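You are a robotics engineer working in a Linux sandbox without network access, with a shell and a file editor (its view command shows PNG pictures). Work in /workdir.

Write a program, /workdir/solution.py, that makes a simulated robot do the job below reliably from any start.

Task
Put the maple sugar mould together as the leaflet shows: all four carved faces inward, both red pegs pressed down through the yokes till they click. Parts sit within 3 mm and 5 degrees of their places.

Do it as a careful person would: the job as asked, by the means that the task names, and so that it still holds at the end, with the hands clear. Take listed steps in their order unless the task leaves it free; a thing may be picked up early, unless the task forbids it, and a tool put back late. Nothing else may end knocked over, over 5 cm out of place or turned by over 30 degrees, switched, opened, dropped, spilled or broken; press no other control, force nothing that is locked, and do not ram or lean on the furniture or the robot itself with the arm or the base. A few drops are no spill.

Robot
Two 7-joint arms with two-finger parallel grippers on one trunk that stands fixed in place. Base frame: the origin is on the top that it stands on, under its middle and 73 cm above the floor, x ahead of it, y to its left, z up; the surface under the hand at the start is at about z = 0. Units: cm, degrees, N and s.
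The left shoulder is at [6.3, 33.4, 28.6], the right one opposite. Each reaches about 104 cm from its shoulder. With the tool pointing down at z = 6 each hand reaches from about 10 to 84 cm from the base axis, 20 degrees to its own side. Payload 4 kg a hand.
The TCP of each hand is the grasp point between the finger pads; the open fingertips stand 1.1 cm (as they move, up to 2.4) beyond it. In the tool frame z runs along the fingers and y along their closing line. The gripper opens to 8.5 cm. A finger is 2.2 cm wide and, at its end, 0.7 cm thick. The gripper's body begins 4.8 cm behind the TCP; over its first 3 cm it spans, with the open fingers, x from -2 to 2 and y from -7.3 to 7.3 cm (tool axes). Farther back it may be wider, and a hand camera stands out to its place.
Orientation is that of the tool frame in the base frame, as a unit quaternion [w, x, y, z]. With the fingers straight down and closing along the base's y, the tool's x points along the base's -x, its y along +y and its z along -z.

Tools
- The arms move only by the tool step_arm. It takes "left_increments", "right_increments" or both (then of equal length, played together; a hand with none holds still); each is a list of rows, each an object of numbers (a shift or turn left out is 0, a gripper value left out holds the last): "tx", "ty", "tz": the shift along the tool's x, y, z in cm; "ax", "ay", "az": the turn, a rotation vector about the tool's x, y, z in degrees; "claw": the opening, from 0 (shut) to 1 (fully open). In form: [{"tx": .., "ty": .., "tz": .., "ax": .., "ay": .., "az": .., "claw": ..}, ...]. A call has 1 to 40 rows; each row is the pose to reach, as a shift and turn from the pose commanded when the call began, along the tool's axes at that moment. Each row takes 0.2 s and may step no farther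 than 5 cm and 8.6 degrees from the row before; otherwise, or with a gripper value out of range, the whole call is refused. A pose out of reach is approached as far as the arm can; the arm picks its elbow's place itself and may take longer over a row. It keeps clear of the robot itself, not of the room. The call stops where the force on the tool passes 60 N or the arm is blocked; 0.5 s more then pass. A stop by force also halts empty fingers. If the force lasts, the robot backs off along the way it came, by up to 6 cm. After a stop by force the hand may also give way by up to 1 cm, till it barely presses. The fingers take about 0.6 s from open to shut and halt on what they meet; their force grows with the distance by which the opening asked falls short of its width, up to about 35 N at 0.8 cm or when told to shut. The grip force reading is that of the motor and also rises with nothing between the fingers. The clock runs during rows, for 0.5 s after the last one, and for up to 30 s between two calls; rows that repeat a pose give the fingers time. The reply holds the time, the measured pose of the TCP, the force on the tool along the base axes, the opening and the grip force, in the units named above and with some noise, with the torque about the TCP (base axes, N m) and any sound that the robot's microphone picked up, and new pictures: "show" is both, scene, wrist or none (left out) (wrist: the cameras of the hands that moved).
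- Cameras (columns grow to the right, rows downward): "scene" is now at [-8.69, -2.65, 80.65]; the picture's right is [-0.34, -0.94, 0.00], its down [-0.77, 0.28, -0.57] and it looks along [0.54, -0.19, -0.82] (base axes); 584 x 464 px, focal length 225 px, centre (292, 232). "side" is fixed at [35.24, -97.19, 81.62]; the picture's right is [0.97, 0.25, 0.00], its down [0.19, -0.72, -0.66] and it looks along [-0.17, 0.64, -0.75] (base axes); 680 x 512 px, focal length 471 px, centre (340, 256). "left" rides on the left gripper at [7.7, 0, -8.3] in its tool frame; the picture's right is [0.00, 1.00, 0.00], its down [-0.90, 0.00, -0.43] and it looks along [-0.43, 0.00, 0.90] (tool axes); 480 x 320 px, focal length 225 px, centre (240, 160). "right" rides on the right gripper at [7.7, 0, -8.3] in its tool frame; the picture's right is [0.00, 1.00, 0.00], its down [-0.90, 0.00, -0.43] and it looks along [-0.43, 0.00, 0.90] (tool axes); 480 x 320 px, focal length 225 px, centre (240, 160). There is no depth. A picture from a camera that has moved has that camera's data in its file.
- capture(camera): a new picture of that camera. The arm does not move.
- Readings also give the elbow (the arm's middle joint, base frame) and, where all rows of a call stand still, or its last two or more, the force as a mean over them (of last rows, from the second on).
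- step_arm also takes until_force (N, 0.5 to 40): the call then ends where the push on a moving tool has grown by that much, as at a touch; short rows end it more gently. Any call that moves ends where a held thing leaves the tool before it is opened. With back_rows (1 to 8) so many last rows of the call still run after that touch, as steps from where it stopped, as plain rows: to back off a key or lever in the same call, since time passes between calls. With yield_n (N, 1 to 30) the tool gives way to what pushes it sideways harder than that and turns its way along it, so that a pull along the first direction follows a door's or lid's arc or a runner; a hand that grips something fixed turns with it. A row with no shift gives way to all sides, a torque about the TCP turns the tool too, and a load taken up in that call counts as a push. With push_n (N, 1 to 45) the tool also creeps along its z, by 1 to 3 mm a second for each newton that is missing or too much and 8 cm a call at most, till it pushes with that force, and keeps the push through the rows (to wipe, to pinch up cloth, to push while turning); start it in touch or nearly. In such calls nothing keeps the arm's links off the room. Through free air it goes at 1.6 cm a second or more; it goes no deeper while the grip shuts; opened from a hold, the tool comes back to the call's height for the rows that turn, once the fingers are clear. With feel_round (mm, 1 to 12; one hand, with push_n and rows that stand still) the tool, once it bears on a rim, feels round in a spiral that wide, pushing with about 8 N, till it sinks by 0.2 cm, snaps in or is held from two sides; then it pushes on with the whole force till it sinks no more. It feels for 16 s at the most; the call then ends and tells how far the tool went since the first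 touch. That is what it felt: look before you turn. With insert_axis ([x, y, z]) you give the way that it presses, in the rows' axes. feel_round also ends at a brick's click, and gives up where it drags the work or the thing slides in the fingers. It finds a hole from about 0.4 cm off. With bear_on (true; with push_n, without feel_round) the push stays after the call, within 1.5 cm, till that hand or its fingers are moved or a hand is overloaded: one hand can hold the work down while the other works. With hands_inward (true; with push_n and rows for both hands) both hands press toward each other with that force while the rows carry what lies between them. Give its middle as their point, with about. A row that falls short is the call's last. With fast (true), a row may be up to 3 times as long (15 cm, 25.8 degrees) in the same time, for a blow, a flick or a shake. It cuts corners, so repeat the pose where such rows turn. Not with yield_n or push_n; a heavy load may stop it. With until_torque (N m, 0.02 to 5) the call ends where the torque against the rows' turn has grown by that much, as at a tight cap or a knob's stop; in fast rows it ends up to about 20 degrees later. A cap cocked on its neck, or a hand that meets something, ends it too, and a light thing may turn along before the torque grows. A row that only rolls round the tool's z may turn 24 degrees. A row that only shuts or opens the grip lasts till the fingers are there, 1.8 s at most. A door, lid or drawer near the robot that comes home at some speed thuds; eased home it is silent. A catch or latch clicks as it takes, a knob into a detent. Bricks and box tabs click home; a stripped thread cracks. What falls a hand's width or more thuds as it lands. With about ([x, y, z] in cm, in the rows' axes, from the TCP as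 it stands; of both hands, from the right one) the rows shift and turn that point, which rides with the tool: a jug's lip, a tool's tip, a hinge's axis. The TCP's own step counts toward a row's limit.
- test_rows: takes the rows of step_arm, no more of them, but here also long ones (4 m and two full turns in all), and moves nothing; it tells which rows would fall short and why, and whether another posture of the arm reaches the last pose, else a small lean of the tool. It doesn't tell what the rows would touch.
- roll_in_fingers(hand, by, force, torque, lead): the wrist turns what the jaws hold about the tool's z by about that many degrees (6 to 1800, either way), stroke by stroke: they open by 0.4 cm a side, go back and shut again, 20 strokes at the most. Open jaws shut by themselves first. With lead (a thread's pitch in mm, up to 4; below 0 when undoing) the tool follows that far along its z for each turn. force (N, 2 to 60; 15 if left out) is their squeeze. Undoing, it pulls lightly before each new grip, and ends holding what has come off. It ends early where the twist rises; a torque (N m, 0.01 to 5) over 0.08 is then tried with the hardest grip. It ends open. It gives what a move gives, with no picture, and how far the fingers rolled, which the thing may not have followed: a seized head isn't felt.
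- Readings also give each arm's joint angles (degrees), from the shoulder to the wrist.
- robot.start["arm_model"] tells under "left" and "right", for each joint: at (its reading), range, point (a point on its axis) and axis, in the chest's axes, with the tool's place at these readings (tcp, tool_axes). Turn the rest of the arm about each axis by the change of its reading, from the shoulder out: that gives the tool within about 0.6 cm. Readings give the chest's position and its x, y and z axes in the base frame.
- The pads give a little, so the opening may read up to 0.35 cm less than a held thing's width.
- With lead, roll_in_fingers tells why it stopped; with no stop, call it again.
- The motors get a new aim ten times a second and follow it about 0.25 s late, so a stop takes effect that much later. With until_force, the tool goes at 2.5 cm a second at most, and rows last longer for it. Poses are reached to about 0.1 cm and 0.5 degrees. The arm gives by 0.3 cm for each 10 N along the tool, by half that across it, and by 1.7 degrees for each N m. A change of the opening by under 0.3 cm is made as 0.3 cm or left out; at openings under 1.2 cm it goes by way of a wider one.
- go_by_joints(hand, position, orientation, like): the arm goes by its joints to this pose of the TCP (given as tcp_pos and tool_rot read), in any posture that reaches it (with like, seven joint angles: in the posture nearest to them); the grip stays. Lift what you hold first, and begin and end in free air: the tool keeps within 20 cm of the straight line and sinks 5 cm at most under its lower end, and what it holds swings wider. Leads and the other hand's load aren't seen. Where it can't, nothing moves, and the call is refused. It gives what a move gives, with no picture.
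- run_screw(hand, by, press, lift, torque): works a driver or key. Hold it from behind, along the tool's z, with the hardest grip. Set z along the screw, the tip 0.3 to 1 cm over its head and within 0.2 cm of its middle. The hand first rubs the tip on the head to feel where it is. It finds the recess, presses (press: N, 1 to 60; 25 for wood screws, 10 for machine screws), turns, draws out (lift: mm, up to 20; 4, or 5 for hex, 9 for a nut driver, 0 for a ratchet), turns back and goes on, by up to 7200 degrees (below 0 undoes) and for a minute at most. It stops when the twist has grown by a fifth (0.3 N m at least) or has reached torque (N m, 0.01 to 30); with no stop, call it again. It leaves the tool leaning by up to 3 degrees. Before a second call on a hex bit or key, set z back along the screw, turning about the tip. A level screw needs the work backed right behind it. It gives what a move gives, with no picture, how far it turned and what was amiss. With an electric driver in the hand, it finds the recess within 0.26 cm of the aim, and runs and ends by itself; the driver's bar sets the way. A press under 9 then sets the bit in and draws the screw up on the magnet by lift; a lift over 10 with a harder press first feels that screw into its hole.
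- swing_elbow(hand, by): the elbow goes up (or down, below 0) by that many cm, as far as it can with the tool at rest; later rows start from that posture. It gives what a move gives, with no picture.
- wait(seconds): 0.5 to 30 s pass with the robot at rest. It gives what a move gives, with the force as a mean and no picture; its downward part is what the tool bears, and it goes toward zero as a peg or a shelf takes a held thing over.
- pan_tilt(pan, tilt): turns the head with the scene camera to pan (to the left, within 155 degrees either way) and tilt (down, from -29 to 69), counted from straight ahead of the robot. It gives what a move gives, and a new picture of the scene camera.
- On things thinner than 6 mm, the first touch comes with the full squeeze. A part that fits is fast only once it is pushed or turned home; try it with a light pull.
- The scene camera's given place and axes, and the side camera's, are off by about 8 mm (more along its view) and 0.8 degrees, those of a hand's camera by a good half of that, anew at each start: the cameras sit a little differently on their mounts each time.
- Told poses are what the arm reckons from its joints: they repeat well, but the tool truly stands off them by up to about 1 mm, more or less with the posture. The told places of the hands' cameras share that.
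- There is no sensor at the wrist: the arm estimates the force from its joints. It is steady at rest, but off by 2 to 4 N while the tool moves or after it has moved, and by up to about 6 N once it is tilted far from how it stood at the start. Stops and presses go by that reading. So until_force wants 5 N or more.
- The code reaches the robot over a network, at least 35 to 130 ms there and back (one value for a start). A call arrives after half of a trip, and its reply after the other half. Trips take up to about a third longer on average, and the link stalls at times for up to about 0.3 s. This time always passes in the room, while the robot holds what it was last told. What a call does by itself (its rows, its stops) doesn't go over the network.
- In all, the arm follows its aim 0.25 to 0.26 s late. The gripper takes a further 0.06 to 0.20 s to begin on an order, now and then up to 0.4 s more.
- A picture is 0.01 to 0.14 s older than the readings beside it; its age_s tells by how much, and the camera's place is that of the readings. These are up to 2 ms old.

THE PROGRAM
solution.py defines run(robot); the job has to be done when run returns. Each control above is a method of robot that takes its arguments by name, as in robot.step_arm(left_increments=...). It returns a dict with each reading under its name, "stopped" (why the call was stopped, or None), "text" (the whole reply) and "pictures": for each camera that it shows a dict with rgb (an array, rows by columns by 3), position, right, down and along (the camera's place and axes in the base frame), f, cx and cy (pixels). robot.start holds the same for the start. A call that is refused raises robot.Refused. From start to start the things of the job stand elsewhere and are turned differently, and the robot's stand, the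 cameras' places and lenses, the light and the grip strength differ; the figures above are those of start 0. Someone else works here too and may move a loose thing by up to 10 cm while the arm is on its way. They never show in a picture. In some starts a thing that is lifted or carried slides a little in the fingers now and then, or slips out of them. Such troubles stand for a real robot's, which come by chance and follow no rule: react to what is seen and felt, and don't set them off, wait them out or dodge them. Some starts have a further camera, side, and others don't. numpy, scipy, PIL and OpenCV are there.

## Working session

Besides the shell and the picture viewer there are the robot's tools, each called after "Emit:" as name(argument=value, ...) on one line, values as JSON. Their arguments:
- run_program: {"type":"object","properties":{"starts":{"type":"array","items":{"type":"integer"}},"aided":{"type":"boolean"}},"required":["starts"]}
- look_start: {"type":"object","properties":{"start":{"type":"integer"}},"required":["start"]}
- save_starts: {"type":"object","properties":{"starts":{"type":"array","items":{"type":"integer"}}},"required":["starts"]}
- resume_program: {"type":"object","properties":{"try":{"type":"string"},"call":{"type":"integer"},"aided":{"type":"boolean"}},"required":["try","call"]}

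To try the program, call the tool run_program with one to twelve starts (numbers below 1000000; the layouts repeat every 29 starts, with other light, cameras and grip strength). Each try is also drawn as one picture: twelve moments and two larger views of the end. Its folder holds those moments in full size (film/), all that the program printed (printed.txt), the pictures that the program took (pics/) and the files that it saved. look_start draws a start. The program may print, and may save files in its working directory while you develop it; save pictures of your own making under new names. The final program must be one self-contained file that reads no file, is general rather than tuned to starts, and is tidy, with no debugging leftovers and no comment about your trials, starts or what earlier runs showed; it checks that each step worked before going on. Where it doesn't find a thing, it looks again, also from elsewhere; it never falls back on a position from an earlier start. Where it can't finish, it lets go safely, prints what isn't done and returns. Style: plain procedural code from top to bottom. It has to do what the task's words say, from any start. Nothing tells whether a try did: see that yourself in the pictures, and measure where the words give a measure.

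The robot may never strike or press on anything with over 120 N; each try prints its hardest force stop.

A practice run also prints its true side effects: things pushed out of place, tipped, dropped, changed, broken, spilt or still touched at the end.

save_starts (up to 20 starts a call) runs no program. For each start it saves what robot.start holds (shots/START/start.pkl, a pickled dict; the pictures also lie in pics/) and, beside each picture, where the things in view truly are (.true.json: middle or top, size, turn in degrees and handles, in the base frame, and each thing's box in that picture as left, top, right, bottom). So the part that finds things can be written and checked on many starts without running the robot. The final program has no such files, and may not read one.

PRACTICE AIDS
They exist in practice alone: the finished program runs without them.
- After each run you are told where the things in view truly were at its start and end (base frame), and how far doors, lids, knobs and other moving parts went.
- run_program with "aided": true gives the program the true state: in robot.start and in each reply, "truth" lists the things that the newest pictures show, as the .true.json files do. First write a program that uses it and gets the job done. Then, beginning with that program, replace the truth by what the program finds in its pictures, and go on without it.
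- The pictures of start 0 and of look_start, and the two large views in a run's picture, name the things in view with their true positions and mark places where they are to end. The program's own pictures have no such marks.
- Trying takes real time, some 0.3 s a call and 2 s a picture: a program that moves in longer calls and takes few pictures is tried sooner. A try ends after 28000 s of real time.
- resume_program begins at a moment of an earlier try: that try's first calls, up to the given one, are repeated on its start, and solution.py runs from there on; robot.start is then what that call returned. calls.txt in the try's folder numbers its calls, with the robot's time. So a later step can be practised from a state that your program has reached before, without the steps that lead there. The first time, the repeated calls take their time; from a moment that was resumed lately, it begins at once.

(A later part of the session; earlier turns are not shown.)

View /workdir/dev/m1.png

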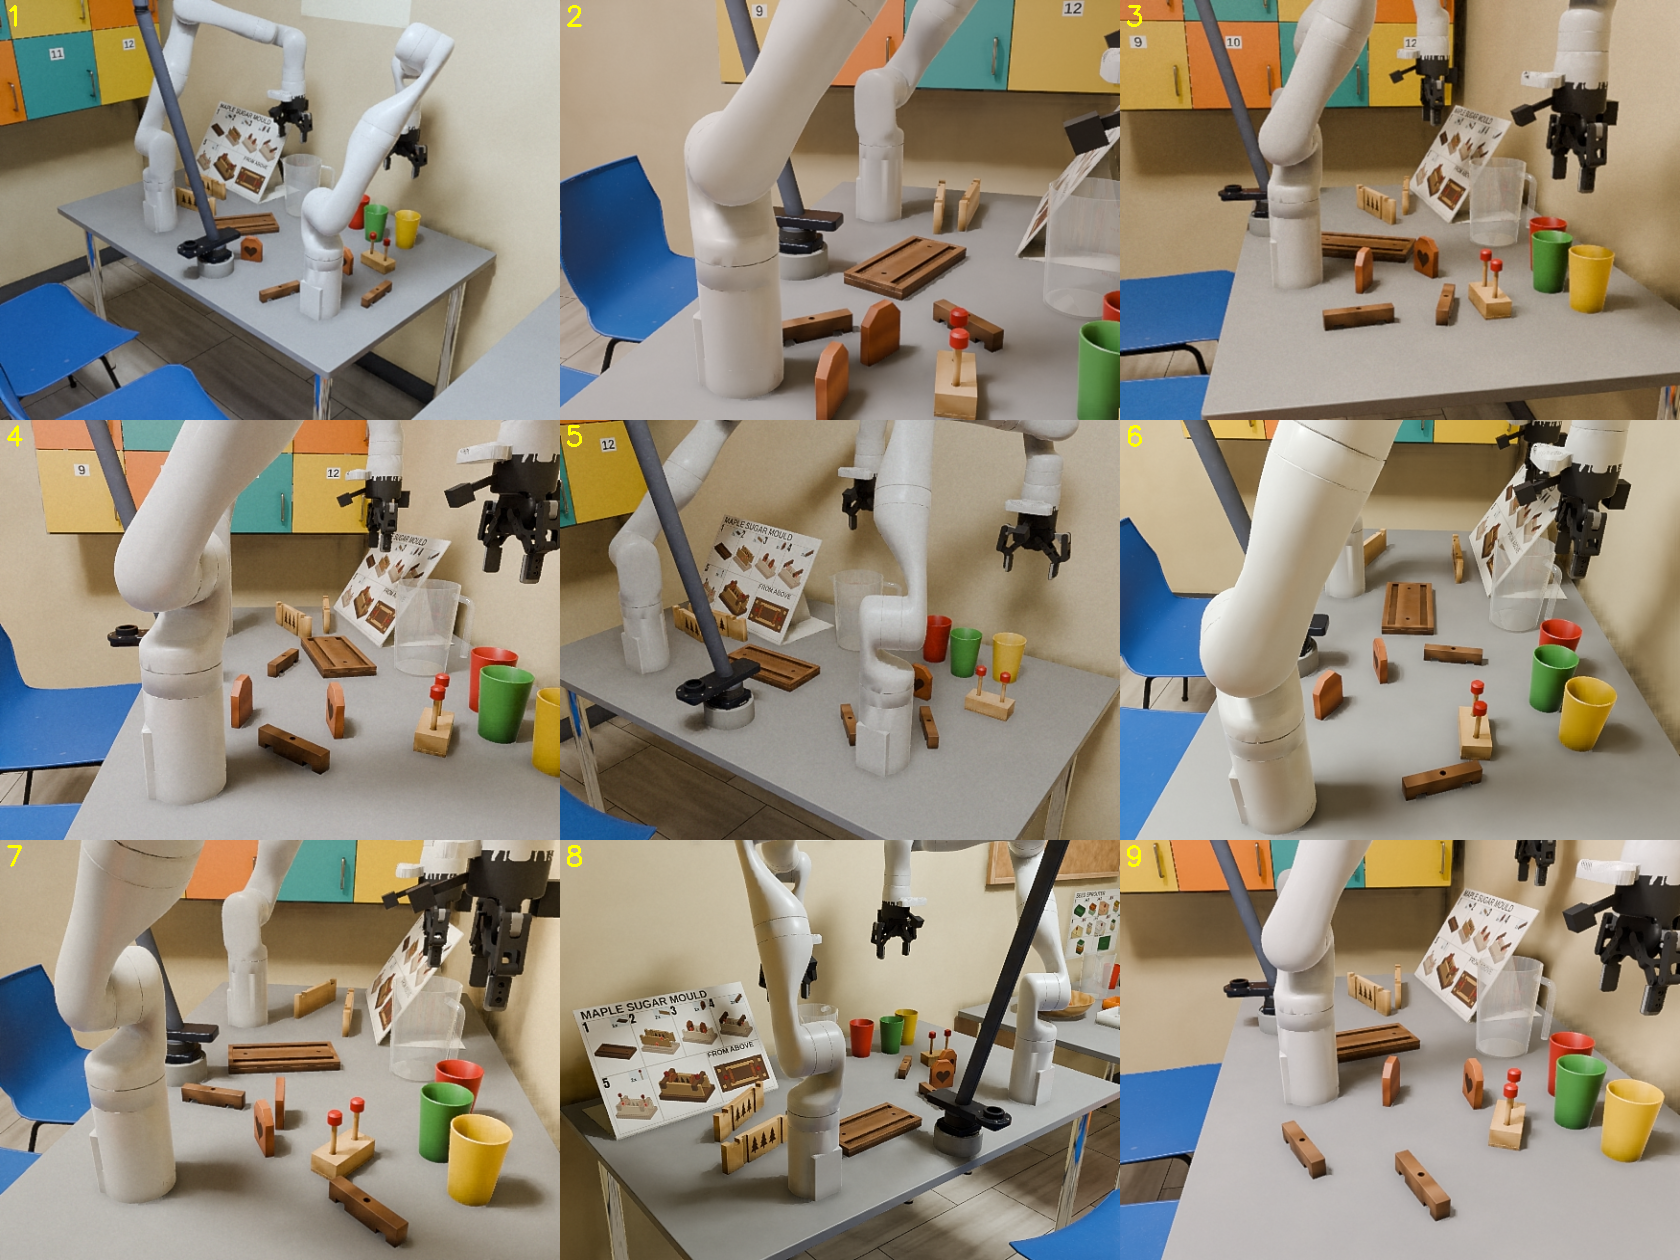

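View /workdir/dev/m2.png

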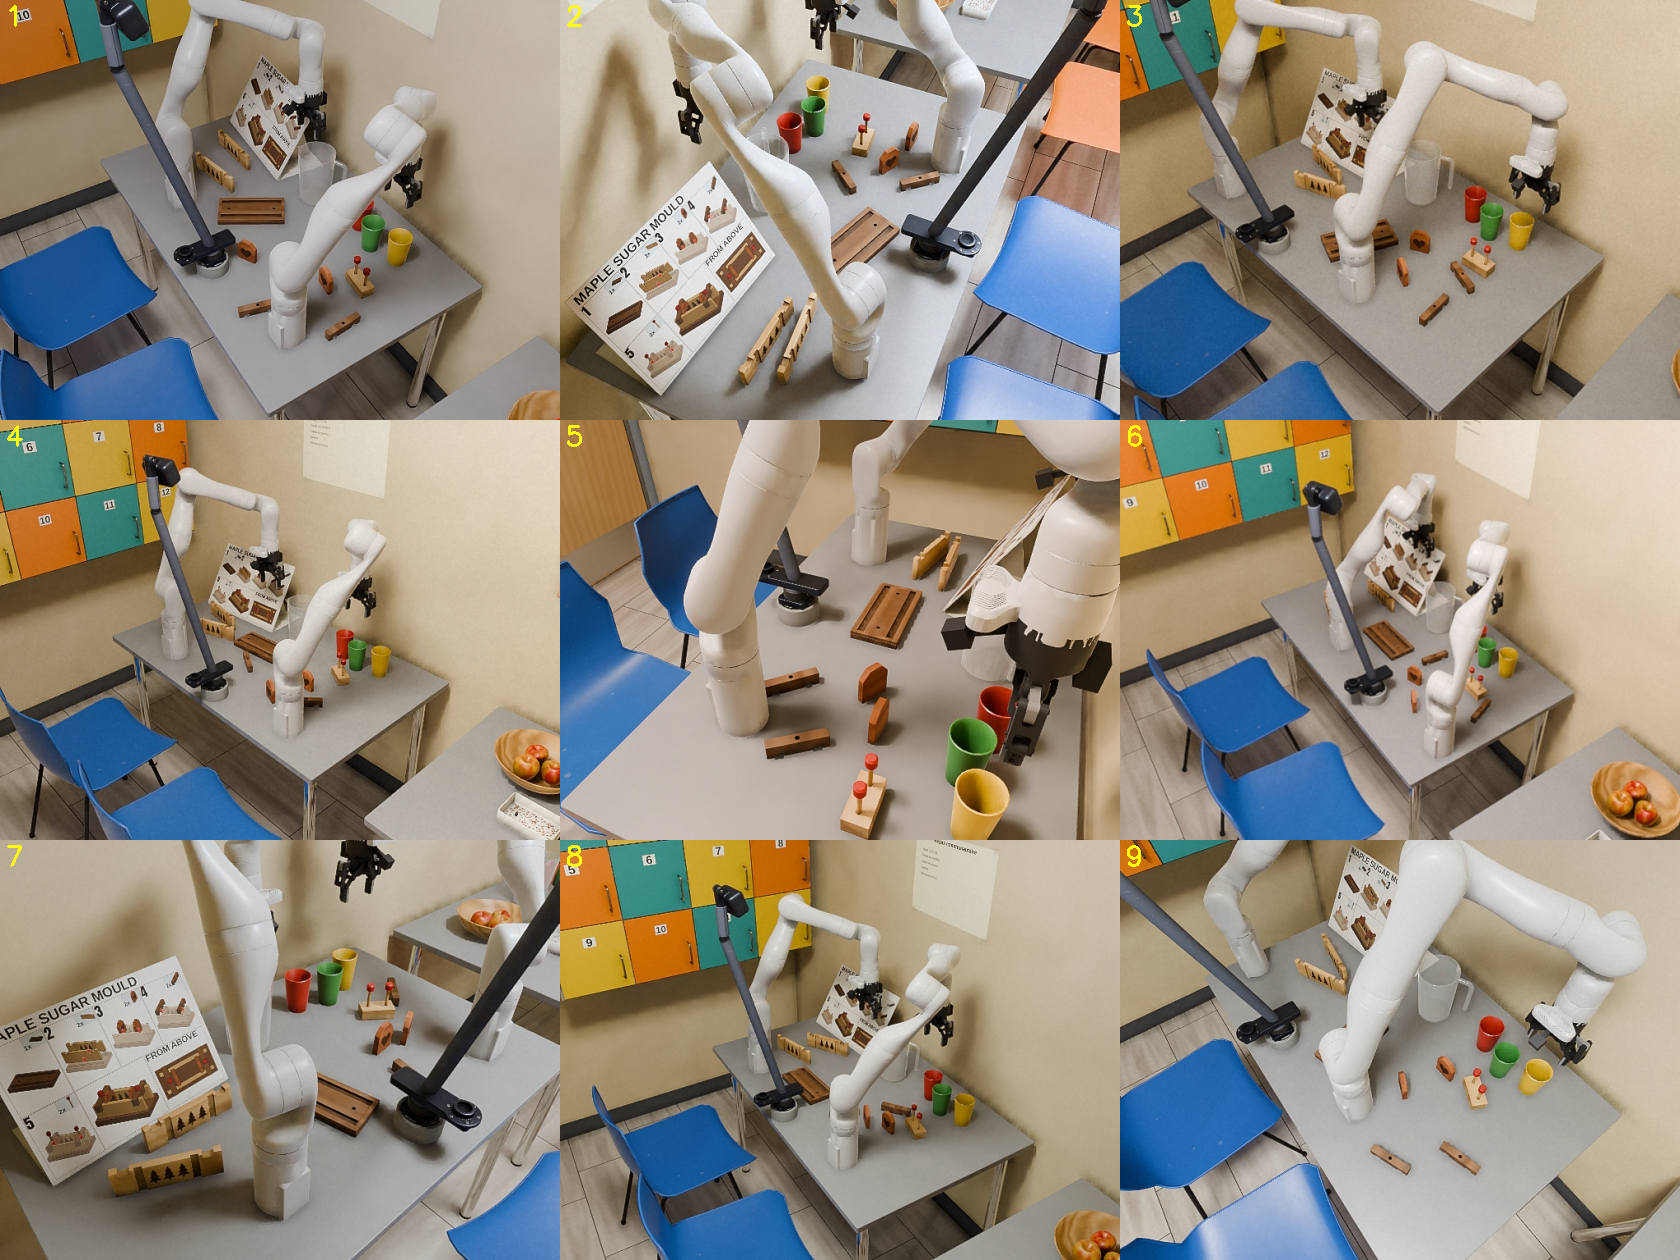

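```bash
cd /workdir; cat > dev/lib0.py <<'E'
import numpy as np, cv2, json, pickle, time
from scipy.spatial.transform import Rotation as Rot
ST={}
def q2R(q): return Rot.from_quat([q[1],q[2],q[3],q[0]]).as_matrix()
def R2q(R):
    q=Rot.from_matrix(R).as_quat(); return [float(q[3]),float(q[0]),float(q[1]),float(q[2])]
def down(yaw,tilt=0.0):
    # tool x points along base yaw+180; camera sits behind, looks toward yaw
    return Rot.from_euler('z',yaw,degrees=True).as_matrix()@Rot.from_euler('y',-tilt,degrees=True).as_matrix()@np.diag([-1.,1,-1])
def init(robot):
    ST['robot']=robot; ST['r']=robot.start
    for h in ('left','right'):
        ST[h]=(np.array(robot.start[h+'_tcp_pos'],float),q2R(robot.start[h+'_tool_rot']))
def rows_to(h,p,R,claw=None,step=4.0,ang=8.0,nmin=1):
    p0,R0=ST[h]
    d=R0.T@(np.array(p,float)-p0); rv=Rot.from_matrix(R0.T@R).as_rotvec(degrees=True)
    n=max(nmin,int(np.ceil(max(np.linalg.norm(d)/step,np.linalg.norm(rv)/ang))))
    rows=[]
    for i in range(1,n+1):
        f=i/n
        r=dict(zip(('tx','ty','tz','ax','ay','az'),map(float,np.r_[d*f,rv*f])))
        if claw is not None: r['claw']=claw
        rows.append(r)
    return rows
def move(h,p,R,claw=None,step=4.0,ang=8.0,nmin=1,**kw):
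    rows=rows_to(h,p,R,claw,step,ang,nmin)
    r=ST['robot'].step_arm(**{h+'_increments':rows},**kw)
    ST['r']=r
    pm=np.array(r[h+'_tcp_pos']);Rm=q2R(r[h+'_tool_rot'])
    e=np.linalg.norm(pm-p); ea=np.degrees(Rot.from_matrix(Rm.T@R).magnitude())
    print(h,'->',np.round(p,2),'err',np.round(pm-p,2),round(ea,2),r['stopped'],r[h+'_joint angles'],r[h+'_contact_force'],r[h+'_width'],r['time'])
    if r['stopped'] or e>1 or ea>3:
        print(r['text']); ST[h]=(pm,Rm)
    else: ST[h]=(np.array(p,float),R)
    return r
def cam_pose(target,yaw,pitch,dist):
    # pitch: angle of the camera axis from straight down
    R=down(yaw,pitch-25.5)
    along=R@np.array([-0.4305,0,0.9026])
    c=np.array(target,float)-along*dist
    return c-R@np.array([7.7,0,-8.3]),R
E
cat > dev/e1.py <<'E'
def run(robot):
    init(robot)
    print(robot.start.keys())
    print([a for a in dir(robot) if not a.startswith('_')])
    p,R=cam_pose([51.2,18.9,13.3],-8,55,28)
    move('left',[40,5,34],down(0))
    r=move('left',p,R,show='wrist'); print(r['text'])
    for dy in (-10,10):
      for dz in (5,-5):
        p,R=cam_pose([51.2+dz*0.5+dy*0.14,18.9+dy,13.3+dz],-8,50,19)
        if p[2]>12: move('left',p,R,show='wrist')
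    move('left',[35,15,30],down(0))
    for tgt,yaw,pitch,dist in (([28,20,3],0,25,26),([28,20,3],-7,45,26),([28,20,3],-90,25,28),([14.7,-8.2,2],-90,20,28),([14.7,-8.2,2],-90,0,24),([14.7,-8.2,2],-140,30,24)):
        p,R=cam_pose(tgt,yaw,pitch,dist)
        move('left',p,R,show='wrist')
    move('left',[30,25,30],down(-40))
    for tgt,yaw,pitch,dist in (([36,-52,5],0,25,28),([33.3,-27,2],26,45,22),([33.3,-27,2],80,25,22),([26.5,-40.6,4],90,25,25),([26.5,-40.6,4],150,40,25)):
        p,R=cam_pose(tgt,yaw,pitch,dist)
        move('right',p,R,show='wrist')
E
cat dev/lib0.py dev/e1.py > solution.py
```

```text
(no output)
```

Emit:
run_program(starts=[0], aided=true)

```text
start 0: the program ran to its end; ended at 36 s after 19 calls; force stops 0; side effects: none; picture: runs/003_start0/film.png
truly, at the start (base frame, cm): mould base middle [14.7, -8.2, 1.1], turned 91.0 degrees; mould side middle [28.0, 20.1, 3.3], turned -97.0 degrees; mould end middle [17.8, -39.2, 3.9], turned -125.0 degrees; notched yoke middle [40.9, -65.6, 1.5], turned -73.0 degrees; mould side middle [34.7, 16.8, 3.3], turned -79.0 degrees; mould end middle [26.5, -40.6, 3.9], turned -89.0 degrees; notched yoke middle [33.3, -27.0, 1.5], turned 26.0 degrees; locking peg middle [36.0, -49.4, 5.3], turned 99.0 degrees; locking peg middle [36.7, -54.3, 5.3], turned 99.0 degrees; plastic tumbler middle [51.0, -44.0, 5.3], turned 90.0 degrees; water pitcher middle [51.2, -17.1, 9.5], turned 120.0 degrees; plastic tumbler middle [54.0, -53.0, 5.3], turned 90.0 degrees; plastic tumbler middle [54.0, -35.0, 5.3], turned 90.0 degrees; peg block middle [36.4, -51.8, 1.6], turned -81.0 degrees; leaflet middle [51.2, 18.9, 13.3], turned -98.0 degrees
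truly, at the end (base frame, cm): mould base middle [14.7, -8.2, 1.1], turned 91.0 degrees; mould side middle [28.0, 20.1, 3.3], turned -97.0 degrees; mould end middle [17.8, -39.2, 3.9], turned -125.0 degrees; notched yoke middle [40.9, -65.6, 1.5], turned -73.0 degrees; mould side middle [34.7, 16.8, 3.3], turned -79.0 degrees; mould end middle [26.5, -40.6, 3.9], turned -89.0 degrees; notched yoke middle [33.3, -27.0, 1.5], turned 26.0 degrees; locking peg middle [36.0, -49.4, 5.3], turned 99.0 degrees; locking peg middle [36.7, -54.3, 5.3], turned 99.0 degrees; peg block middle [36.4, -51.8, 1.6], turned -81.0 degrees; plastic tumbler middle [51.0, -44.0, 5.3], turned 90.0 degrees; plastic tumbler middle [54.0, -35.0, 5.3], turned 90.0 degrees; plastic tumbler middle [54.0, -53.0, 5.3], turned 90.0 degrees; leaflet middle [51.2, 18.9, 13.3], turned -98.0 degrees; water pitcher middle [51.2, -17.1, 9.5], turned 120.0 degrees
0.0
left_joint angles: [175.5, -27.2, 94.6, 122.3, 32.3, 61.9, 172.5]
left_elbow: [24.72, 33.19, 66.3]
left hand out of reach, approached as far as the arm can: row 1 (row 1: joint 1 at its end (1 is at the shoulder); short by 1.8 cm and 6.0 degrees)
right_tcp_pos: [42.76, -44.36, 26.63]
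right_tool_rot: [0.0, -0.001, 1.0, 0.0]
right_contact_force: [0.5, 0.6, -0.1]
right_ft_torque: [-0.15, 0.07, 0.01]
right_width: 8.52
right_finger_force: 0.1
right_joint angles: [14.2, 14.5, 40.0, 100.5, -10.0, 68.5, -151.4]
right_elbow: [16.8, -31.0, 69.2]
left joints allow a turn about the tool's z of: [10.0, -350.0]
chest position: [-0.02, 0.0, 28.6]
chest axes: [[1.0, 0.0, 0.0], [0.0, 1.0, 0.0], [0.0, 0.0, 1.0]]
head pan, tilt: [-19.9, 55.3]
left -> [30 25 30] err [ 0.09  0.01 -0.09] 0.53 None [118.4, -36.8, 59.4, 115.2, 30.7, 85.9, 153.2] [0.1, 1.2, 0.0] 8.52 25.6
right -> [ 31.79 -52.    22.01] err [0.03 0.   0.02] 0.12 None [2.6, 9.3, 45.0, 116.3, -7.5, 57.6, -133.8] [0.5, -0.1, -0.3] 8.52 27.1
right -> [ 28.33 -29.42  12.3 ] err [ 1.08 -7.1   3.01] 10.49 None [13.7, -2.4, 33.6, 145.3, -16.1, 27.9, -128.8] [0.9, 2.1, -0.7] 8.52 28.9
time: 28.9
left_tcp_pos: [30.07, 25.01, 29.93]
left_tool_rot: [-0.001, 0.344, 0.939, -0.002]
left_contact_force: [1.2, 1.6, 0.7]
left_ft_torque: [-0.4, 0.05, -0.02]
left_width: 8.52
left_finger_force: 0.0
left_joint angles: [118.5, -36.6, 59.4, 115.2, 30.8, 86.0, 153.2]
left_elbow: [18.5, 54.21, 62.69]
right_tcp_pos: [29.41, -36.52, 15.31]
right_tool_rot: [0.111, -0.152, 0.982, 0.027]
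right_contact_force: [0.9, 2.1, -0.7]
right_ft_torque: [-0.35, 0.08, -0.01]
right_width: 8.52
right_finger_force: 0.0
right_joint angles: [13.7, -2.4, 33.6, 145.3, -16.1, 27.9, -128.8]
right_elbow: [4.81, -33.99, 70.61]
right hand out of reach, approached as far as the arm can: row 5 (row 5: joint 4 at its end (1 is at the shoulder); short by 0.7 cm and 1.0 degrees)
right joints allow a turn about the tool's z of: [50.0, -300.0]
chest position: [-0.02, 0.0, 28.6]
chest axes: [[1.0, 0.0, 0.0], [0.0, 1.0, 0.0], [0.0, 0.0, 1.0]]
head pan, tilt: [-19.9, 55.3]
right -> [ 33.01 -28.64  13.57] err [0.02 0.   0.02] 0.36 None [25.7, 11.9, 19.2, 132.0, -6.0, 36.9, -102.2] [0.3, -0.1, -0.5] 8.52 31.1
right -> [ 26.5  -43.54  18.29] err [-0.02  0.01  0.04] 0.34 None [5.2, -1.3, 31.9, 134.0, 1.6, 46.7, -64.7] [0.3, 1.5, -1.0] 8.52 33.4
right -> [ 32.16 -43.87  17.04] err [-0.07  0.02 -0.03] 0.21 None [-5.3, 18.8, 24.5, 115.8, -8.9, 61.9, 4.7] [0.4, -0.1, -0.1] 8.52 36.3
```

```bash
cd /workdir; ls runs/003_start0 runs/003_start0/pics; head -120 runs/003_start0/printed.txt | cut -c1-400; cat runs/003_start0/calls.txt | cut -c1-200
```

```text
runs/003_start0:
calls.txt
film
film.png
pics
printed.txt
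solution.py

runs/003_start0/pics:
000_left.json
000_left.png
000_right.json
000_right.png
000_scene.json
000_scene.png
000_side.json
000_side.png
002_left.json
002_left.png
003_left.json
003_left.png
005_left.json
005_left.png
006_left.json
006_left.png
007_left.json
007_left.png
010_left.json
010_left.png
011_left.json
011_left.png
013_left.json
013_left.png
014_left.json
014_left.png
016_left.json
016_left.png
017_left.json
017_left.png
019_right.json
019_right.png
021_right.json
021_right.png
022_right.json
022_right.png
023_right.json
023_right.png
025_right.json
025_right.png
dict_keys(['stopped', 'text', 'time', 'left_tcp_pos', 'left_tool_rot', 'left_contact_force', 'left_ft_torque', 'left_width', 'left_finger_force', 'left_joint angles', 'left_elbow', 'right_tcp_pos', 'right_tool_rot', 'right_contact_force', 'right_ft_torque', 'right_width', 'right_finger_force', 'right_joint angles', 'right_elbow', 'chest position', 'chest axes', 'head pan, tilt', 'truth', 'pictures
['Refused', 'start']
left -> [40  5 34] err [-0.02  0.04 -0.07] 0.26 None [30.1, 18.3, -13.3, 79.0, 4.3, 83.0, 136.7] [0.4, 2.7, -0.4] 8.52 1.6
left -> [39.17 20.59 25.93] err [-0.03  0.06  0.05] 0.1 None [20.0, -7.2, -8.3, 130.8, 18.3, 29.8, 145.8] [-0.7, 0.1, 0.5] 8.52 3.3
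time: 3.3
left_tcp_pos: [39.14, 20.65, 25.98]
left_tool_rot: [0.254, 0.067, 0.965, -0.017]
left_contact_force: [-0.7, 0.1, 0.5]
left_ft_torque: [-0.15, -0.17, -0.02]
left_width: 8.52
left_finger_force: 0.0
left_joint angles: [20.0, -7.2, -8.3, 130.8, 18.3, 29.8, 145.8]
left_elbow: [1.11, 35.4, 70.31]
right_tcp_pos: [42.77, -44.35, 26.63]
right_tool_rot: [0.0, -0.001, 1.0, 0.0]
right_contact_force: [0.3, 0.4, -0.1]
right_ft_torque: [-0.07, 0.05, -0.01]
right_width: 8.52
right_finger_force: 0.1
right_joint angles: [14.2, 14.6, 40.0, 100.5, -10.0, 68.5, -151.4]
right_elbow: [16.8, -31.0, 69.2]
left joints allow a turn about the tool's z of: [30.0, -360.0]
chest position: [-0.02, 0.0, 28.6]
chest axes: [[1.0, 0.0001, 0.0], [-0.0001, 1.0, 0.0], [0.0, 0.0, 1.0]]
head pan, tilt: [-19.9, 55.3]
left -> [48.23  9.47 26.15] err [0.01 0.09 0.08] 0.36 None [28.8, 13.0, -9.1, 106.2, 21.6, 41.3, 136.6] [0.5, 1.7, 1.0] 8.52 5.4
left -> [43.23  9.47 16.15] err [-0.03  0.08  0.06] 0.38 None [39.8, 17.8, -2.2, 122.9, 38.9, 23.3, 112.2] [1.3, 1.4, 1.4] 8.52 6.8
left -> [51.03 29.47 26.15] err [-0.04  0.02 -0.03] 0.27 None [-31.4, 10.3, -39.6, 112.5, 10.6, 35.3, 174.1] [0.9, 2.2, 2.6] 8.52 9.7
left -> [46.03 29.47 16.15] err [-0.03 -0.07  0.03] 0.29 None [-24.6, 15.1, -33.8, 131.0, 34.8, 13.9, 149.2] [0.1, 0.8, 0.3] 8.52 11.0
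left -> [35 15 30] err [-0.02  0.    0.  ] 0.16 None [-14.0, 10.9, -53.8, 100.6, 9.2, 73.1, 138.0] [0.8, 1.9, -0.2] 8.52 12.9
left -> [24.64 20.   18.2 ] err [-0.01  0.01 -0.01] 0.12 None [-19.1, 2.2, -53.8, 132.0, 2.2, 47.1, 143.9] [1.3, 2.2, -0.7] 8.52 14.4
left -> [19.71 21.02 16.13] err [ 1.68 -0.47  0.81] 7.48 None [-29.7, -23.1, -56.8, 144.7, -23.3, 38.9, 174.8] [1.2, 3.0, 0.3] 8.52 16.1
time: 16.1
left_tcp_pos: [21.39, 20.55, 16.94]
left_tool_rot: [0.108, 0.04, 0.993, -0.004]
left_contact_force: [1.2, 3.0, 0.3]
left_ft_torque: [-0.39, 0.05, -0.13]
left_width: 8.52
left_finger_force: 0.1
left_joint angles: [-29.7, -23.1, -56.8, 144.7, -23.3, 38.9, 174.8]
left_elbow: [-9.21, 25.29, 67.09]
left hand out of reach, approached as far as the arm can: row 3 (row 3: joint 4, 7 at its end (1 is at the shoulder); short by 1.9 cm and 7.0 degrees)
right_tcp_pos: [42.77, -44.36, 26.64]
right_tool_rot: [0.0, -0.001, 1.0, 0.0]
right_contact_force: [0.6, 0.5, -0.1]
right_ft_torque: [-0.09, 0.13, -0.01]
right_width: 8.52
right_finger_force: 0.0
right_joint angles: [14.2, 14.5, 40.0, 100.5, -10.0, 68.5, -151.4]
right_elbow: [16.8, -31.0, 69.2]
left joints allow a turn about the tool's z of: [40.0, -90.0]
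chest position: [-0.02, 0.0, 28.6]
chest axes: [[1.0, 0.0, 0.0], [0.0, 1.0, 0.0], [0.0, 0.0, 1.0]]
head pan, tilt: [-19.9, 55.3]
left -> [28.   24.21 20.01] err [ 0.05  0.04 -0.07] 0.12 None [137.0, -53.4, 62.8, 131.2, 45.9, 83.7, 175.4] [1.5, 2.8, -0.7] 8.52 20.0
left -> [14.7  -5.49 19.31] err [ 6.05 13.23  0.49] 2.86 None [175.7, -33.5, 88.9, 122.1, 37.4, 67.0, 164.6] [1.0, 3.4, -1.9] 8.52 22.0
time: 22.0
left_tcp_pos: [20.75, 7.74, 19.8]
left_tool_rot: [-0.014, 0.707, 0.707, 0.019]
left_contact_force: [1.0, 3.4, -1.9]
left_ft_torque: [-0.59, 0.16, -0.08]
left_width: 8.52
left_finger_force: 0.1
left_joint angles: [175.7, -33.5, 88.9, 122.1, 37.4, 67.0, 164.6]
left_elbow: [28.7, 33.6, 64.01]
left hand out of reach, approached as far as the arm can: row 6 (row 6: joint 1 at its end (1 is at the shoulder); short by 3.7 cm and 1.0 degrees)
right_tcp_pos: [42.76, -44.37, 26.63]
right_tool_rot: [0.0, 0.0, 1.0, 0.0]
right_contact_force: [0.2, 0.8, -0.1]
right_ft_torque: [-0.19, 0.02, 0.0]
right_width: 8.52
right_finger_force: 0.1
right_joint angles: [14.2, 14.6, 40.0, 100.5, -10.0, 68.5, -151.4]
right_elbow: [16.8, -31.0, 69.2]
left joints allow a turn about the tool's z of: [10.0, -350.0]
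chest position: [-0.02, 0.0, 28.6]
chest axes: [[1.0, 0.0, 0.0], [0.0, 1.0, 0.0], [0.0, 0.0, 1.0]]
head pan, tilt: [-19.9, 55.3]
left -> [ 14.7  -11.58  15.19] err [ 6.06 19.34  4.6 ] 22.75 None [175.6, -33.6, 88.9, 122.1, 37.4, 67.0, 164.6] [1.0, 3.5, -1.9] 8.52 22.8
time: 22.8
left_tcp_pos: [20.76, 7.76, 19.79]
left_tool_rot: [-0.015, 0.707, 0.707, 0.019]
left_contact_force: [1.0, 3.5, -1.9]
left_ft_torque: [-0.6, 0.16, -0.08]
left_width: 8.52
left_finger_force: 0.0
left_joint angles: [175.6, -33.6, 88.9, 122.1, 37.4, 67.0, 164.6]
left_elbow: [28.82, 33.6, 63.99]
left hand out of reach, approached as far as the arm can: row 1 (row 1: joint 1 at its end (1 is at the shoulder); short by 3.5 cm and 4.0 degrees)
right_tcp_pos: [42.76, -44.36, 26.64]
right_tool_rot: [0.0, -0.001, 1.0, 0.0]
right_contact_force: [0.3, 0.7, 0.0]
right_ft_torque: [-0.17, 0.06, 0.0]
right_width: 8.52
right_finger_force: 0.1
right_joint angles: [14.2, 14.5, 40.0, 100.5, -10.0, 68.5, -151.4]
right_elbow: [16.8, -31.0, 69.2]
left joints allow a turn about the tool's z of: [10.0, -350.0]
chest position: [-0.02, 0.0, 28.6]
chest axes: [[1.0, 0.0, 0.0], [0.0, 1.0, 0.0], [0.0, 0.0, 1.0]]
head pan, tilt: [-19.9, 55.3]
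left -> [17.51 -5.84 15.11] err [ 3.32 13.3   4.65] 49.97 None [175.5, -27.2, 94.6, 122.3, 32.3, 61.9, 172.5] [0.7, 1.2, -0.8] 8.52 23.6
time: 23.6
left_tcp_pos: [20.83, 7.46, 19.76]
left_tool_rot: [-0.009, 0.71, 0.704, 0.018]
left_contact_force: [0.7, 1.2, -0.8]
left_ft_torque: [-0.27, 0.1, 0.09]
left_width: 8.52
left_finger_force: 0.0
left_joint angles: [175.5, -27.2, 94.6, 122.3, 32.3, 61.9, 172.5]
left_elbow: [24.72, 33.19, 66.3]
left hand out of reach, approached as far as the arm can: row 1 (row 1: joint 1 at its end (1 is at the shoulder); short by 1.8 cm and 6.0 degrees)
right_tcp_pos: [42.76, -44.36, 26.63]
right_tool_rot: [0.0, -0.001, 1.0, 0.0]
right_contact_force: [0.5, 0.6, -0.1]
right_ft_torque: [-0.15, 0.07, 0.01]
right_width: 8.52
right_finger_force: 0.1
right_joint angles: [14.2, 14.5, 40.0, 100.5, -10.0, 68.5, -151.4]
right_elbow: [16.8, -31.0, 69.2]
1 1.6 s step_arm
2 3.3 s step_arm
3 5.4 s step_arm
4 6.8 s step_arm
5 9.7 s step_arm
6 11.0 s step_arm
7 12.9 s step_arm
8 14.4 s step_arm
9 16.1 s step_arm
10 20.0 s step_arm
11 22.0 s step_arm
12 22.8 s step_arm
13 23.6 s step_arm
14 25.6 s step_arm
15 27.1 s step_arm
16 28.9 s step_arm
17 31.1 s step_arm
18 33.4 s step_arm
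19 36.3 s step_arm
```

```bash
cd /workdir; cat > dev/tile.py <<'E'
import sys,cv2,numpy as np
# tile.py out scale cols [rot] files...
out=sys.argv[1]; sc=float(sys.argv[2]); cols=int(sys.argv[3]); fs=sys.argv[4:]
rot=False
if fs[0]=='rot': rot=True; fs=fs[1:]
ims=[]
for f in fs:
    im=cv2.imread(f)
    if rot: im=im[::-1,::-1]
    im=cv2.resize(im,None,fx=sc,fy=sc,interpolation=cv2.INTER_CUBIC if sc>1 else cv2.INTER_AREA)
    cv2.putText(im,f.split('/')[-1][:-4],(5,18),0,0.55,(0,255,255),1)
    ims.append(im)
H=max(i.shape[0] for i in ims);W=max(i.shape[1] for i in ims)
ims=[cv2.copyMakeBorder(i,0,H-i.shape[0],0,W-i.shape[1],0) for i in ims]
while len(ims)%cols: ims.append(ims[0]*0)
cv2.imwrite(out,np.vstack([np.hstack(ims[i:i+cols]) for i in range(0,len(ims),cols)]))
E
P=runs/003_start0/pics; python3 dev/tile.py dev/m1.png 2 2 rot $P/003_left.png $P/005_left.png $P/006_left.png $P/007_left.png;  python3 dev/tile.py dev/m2.png 3 1 rot $P/002_left.png; python3 dev/tile.py dev/m3.png 2 2 rot $P/010_left.png $P/011_left.png $P/013_left.png $P/014_left.png; python3 dev/tile.py dev/m4.png 2 2 rot $P/019_right.png $P/022_right.png $P/023_right.png $P/025_right.png
```

```text
(no output)
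```

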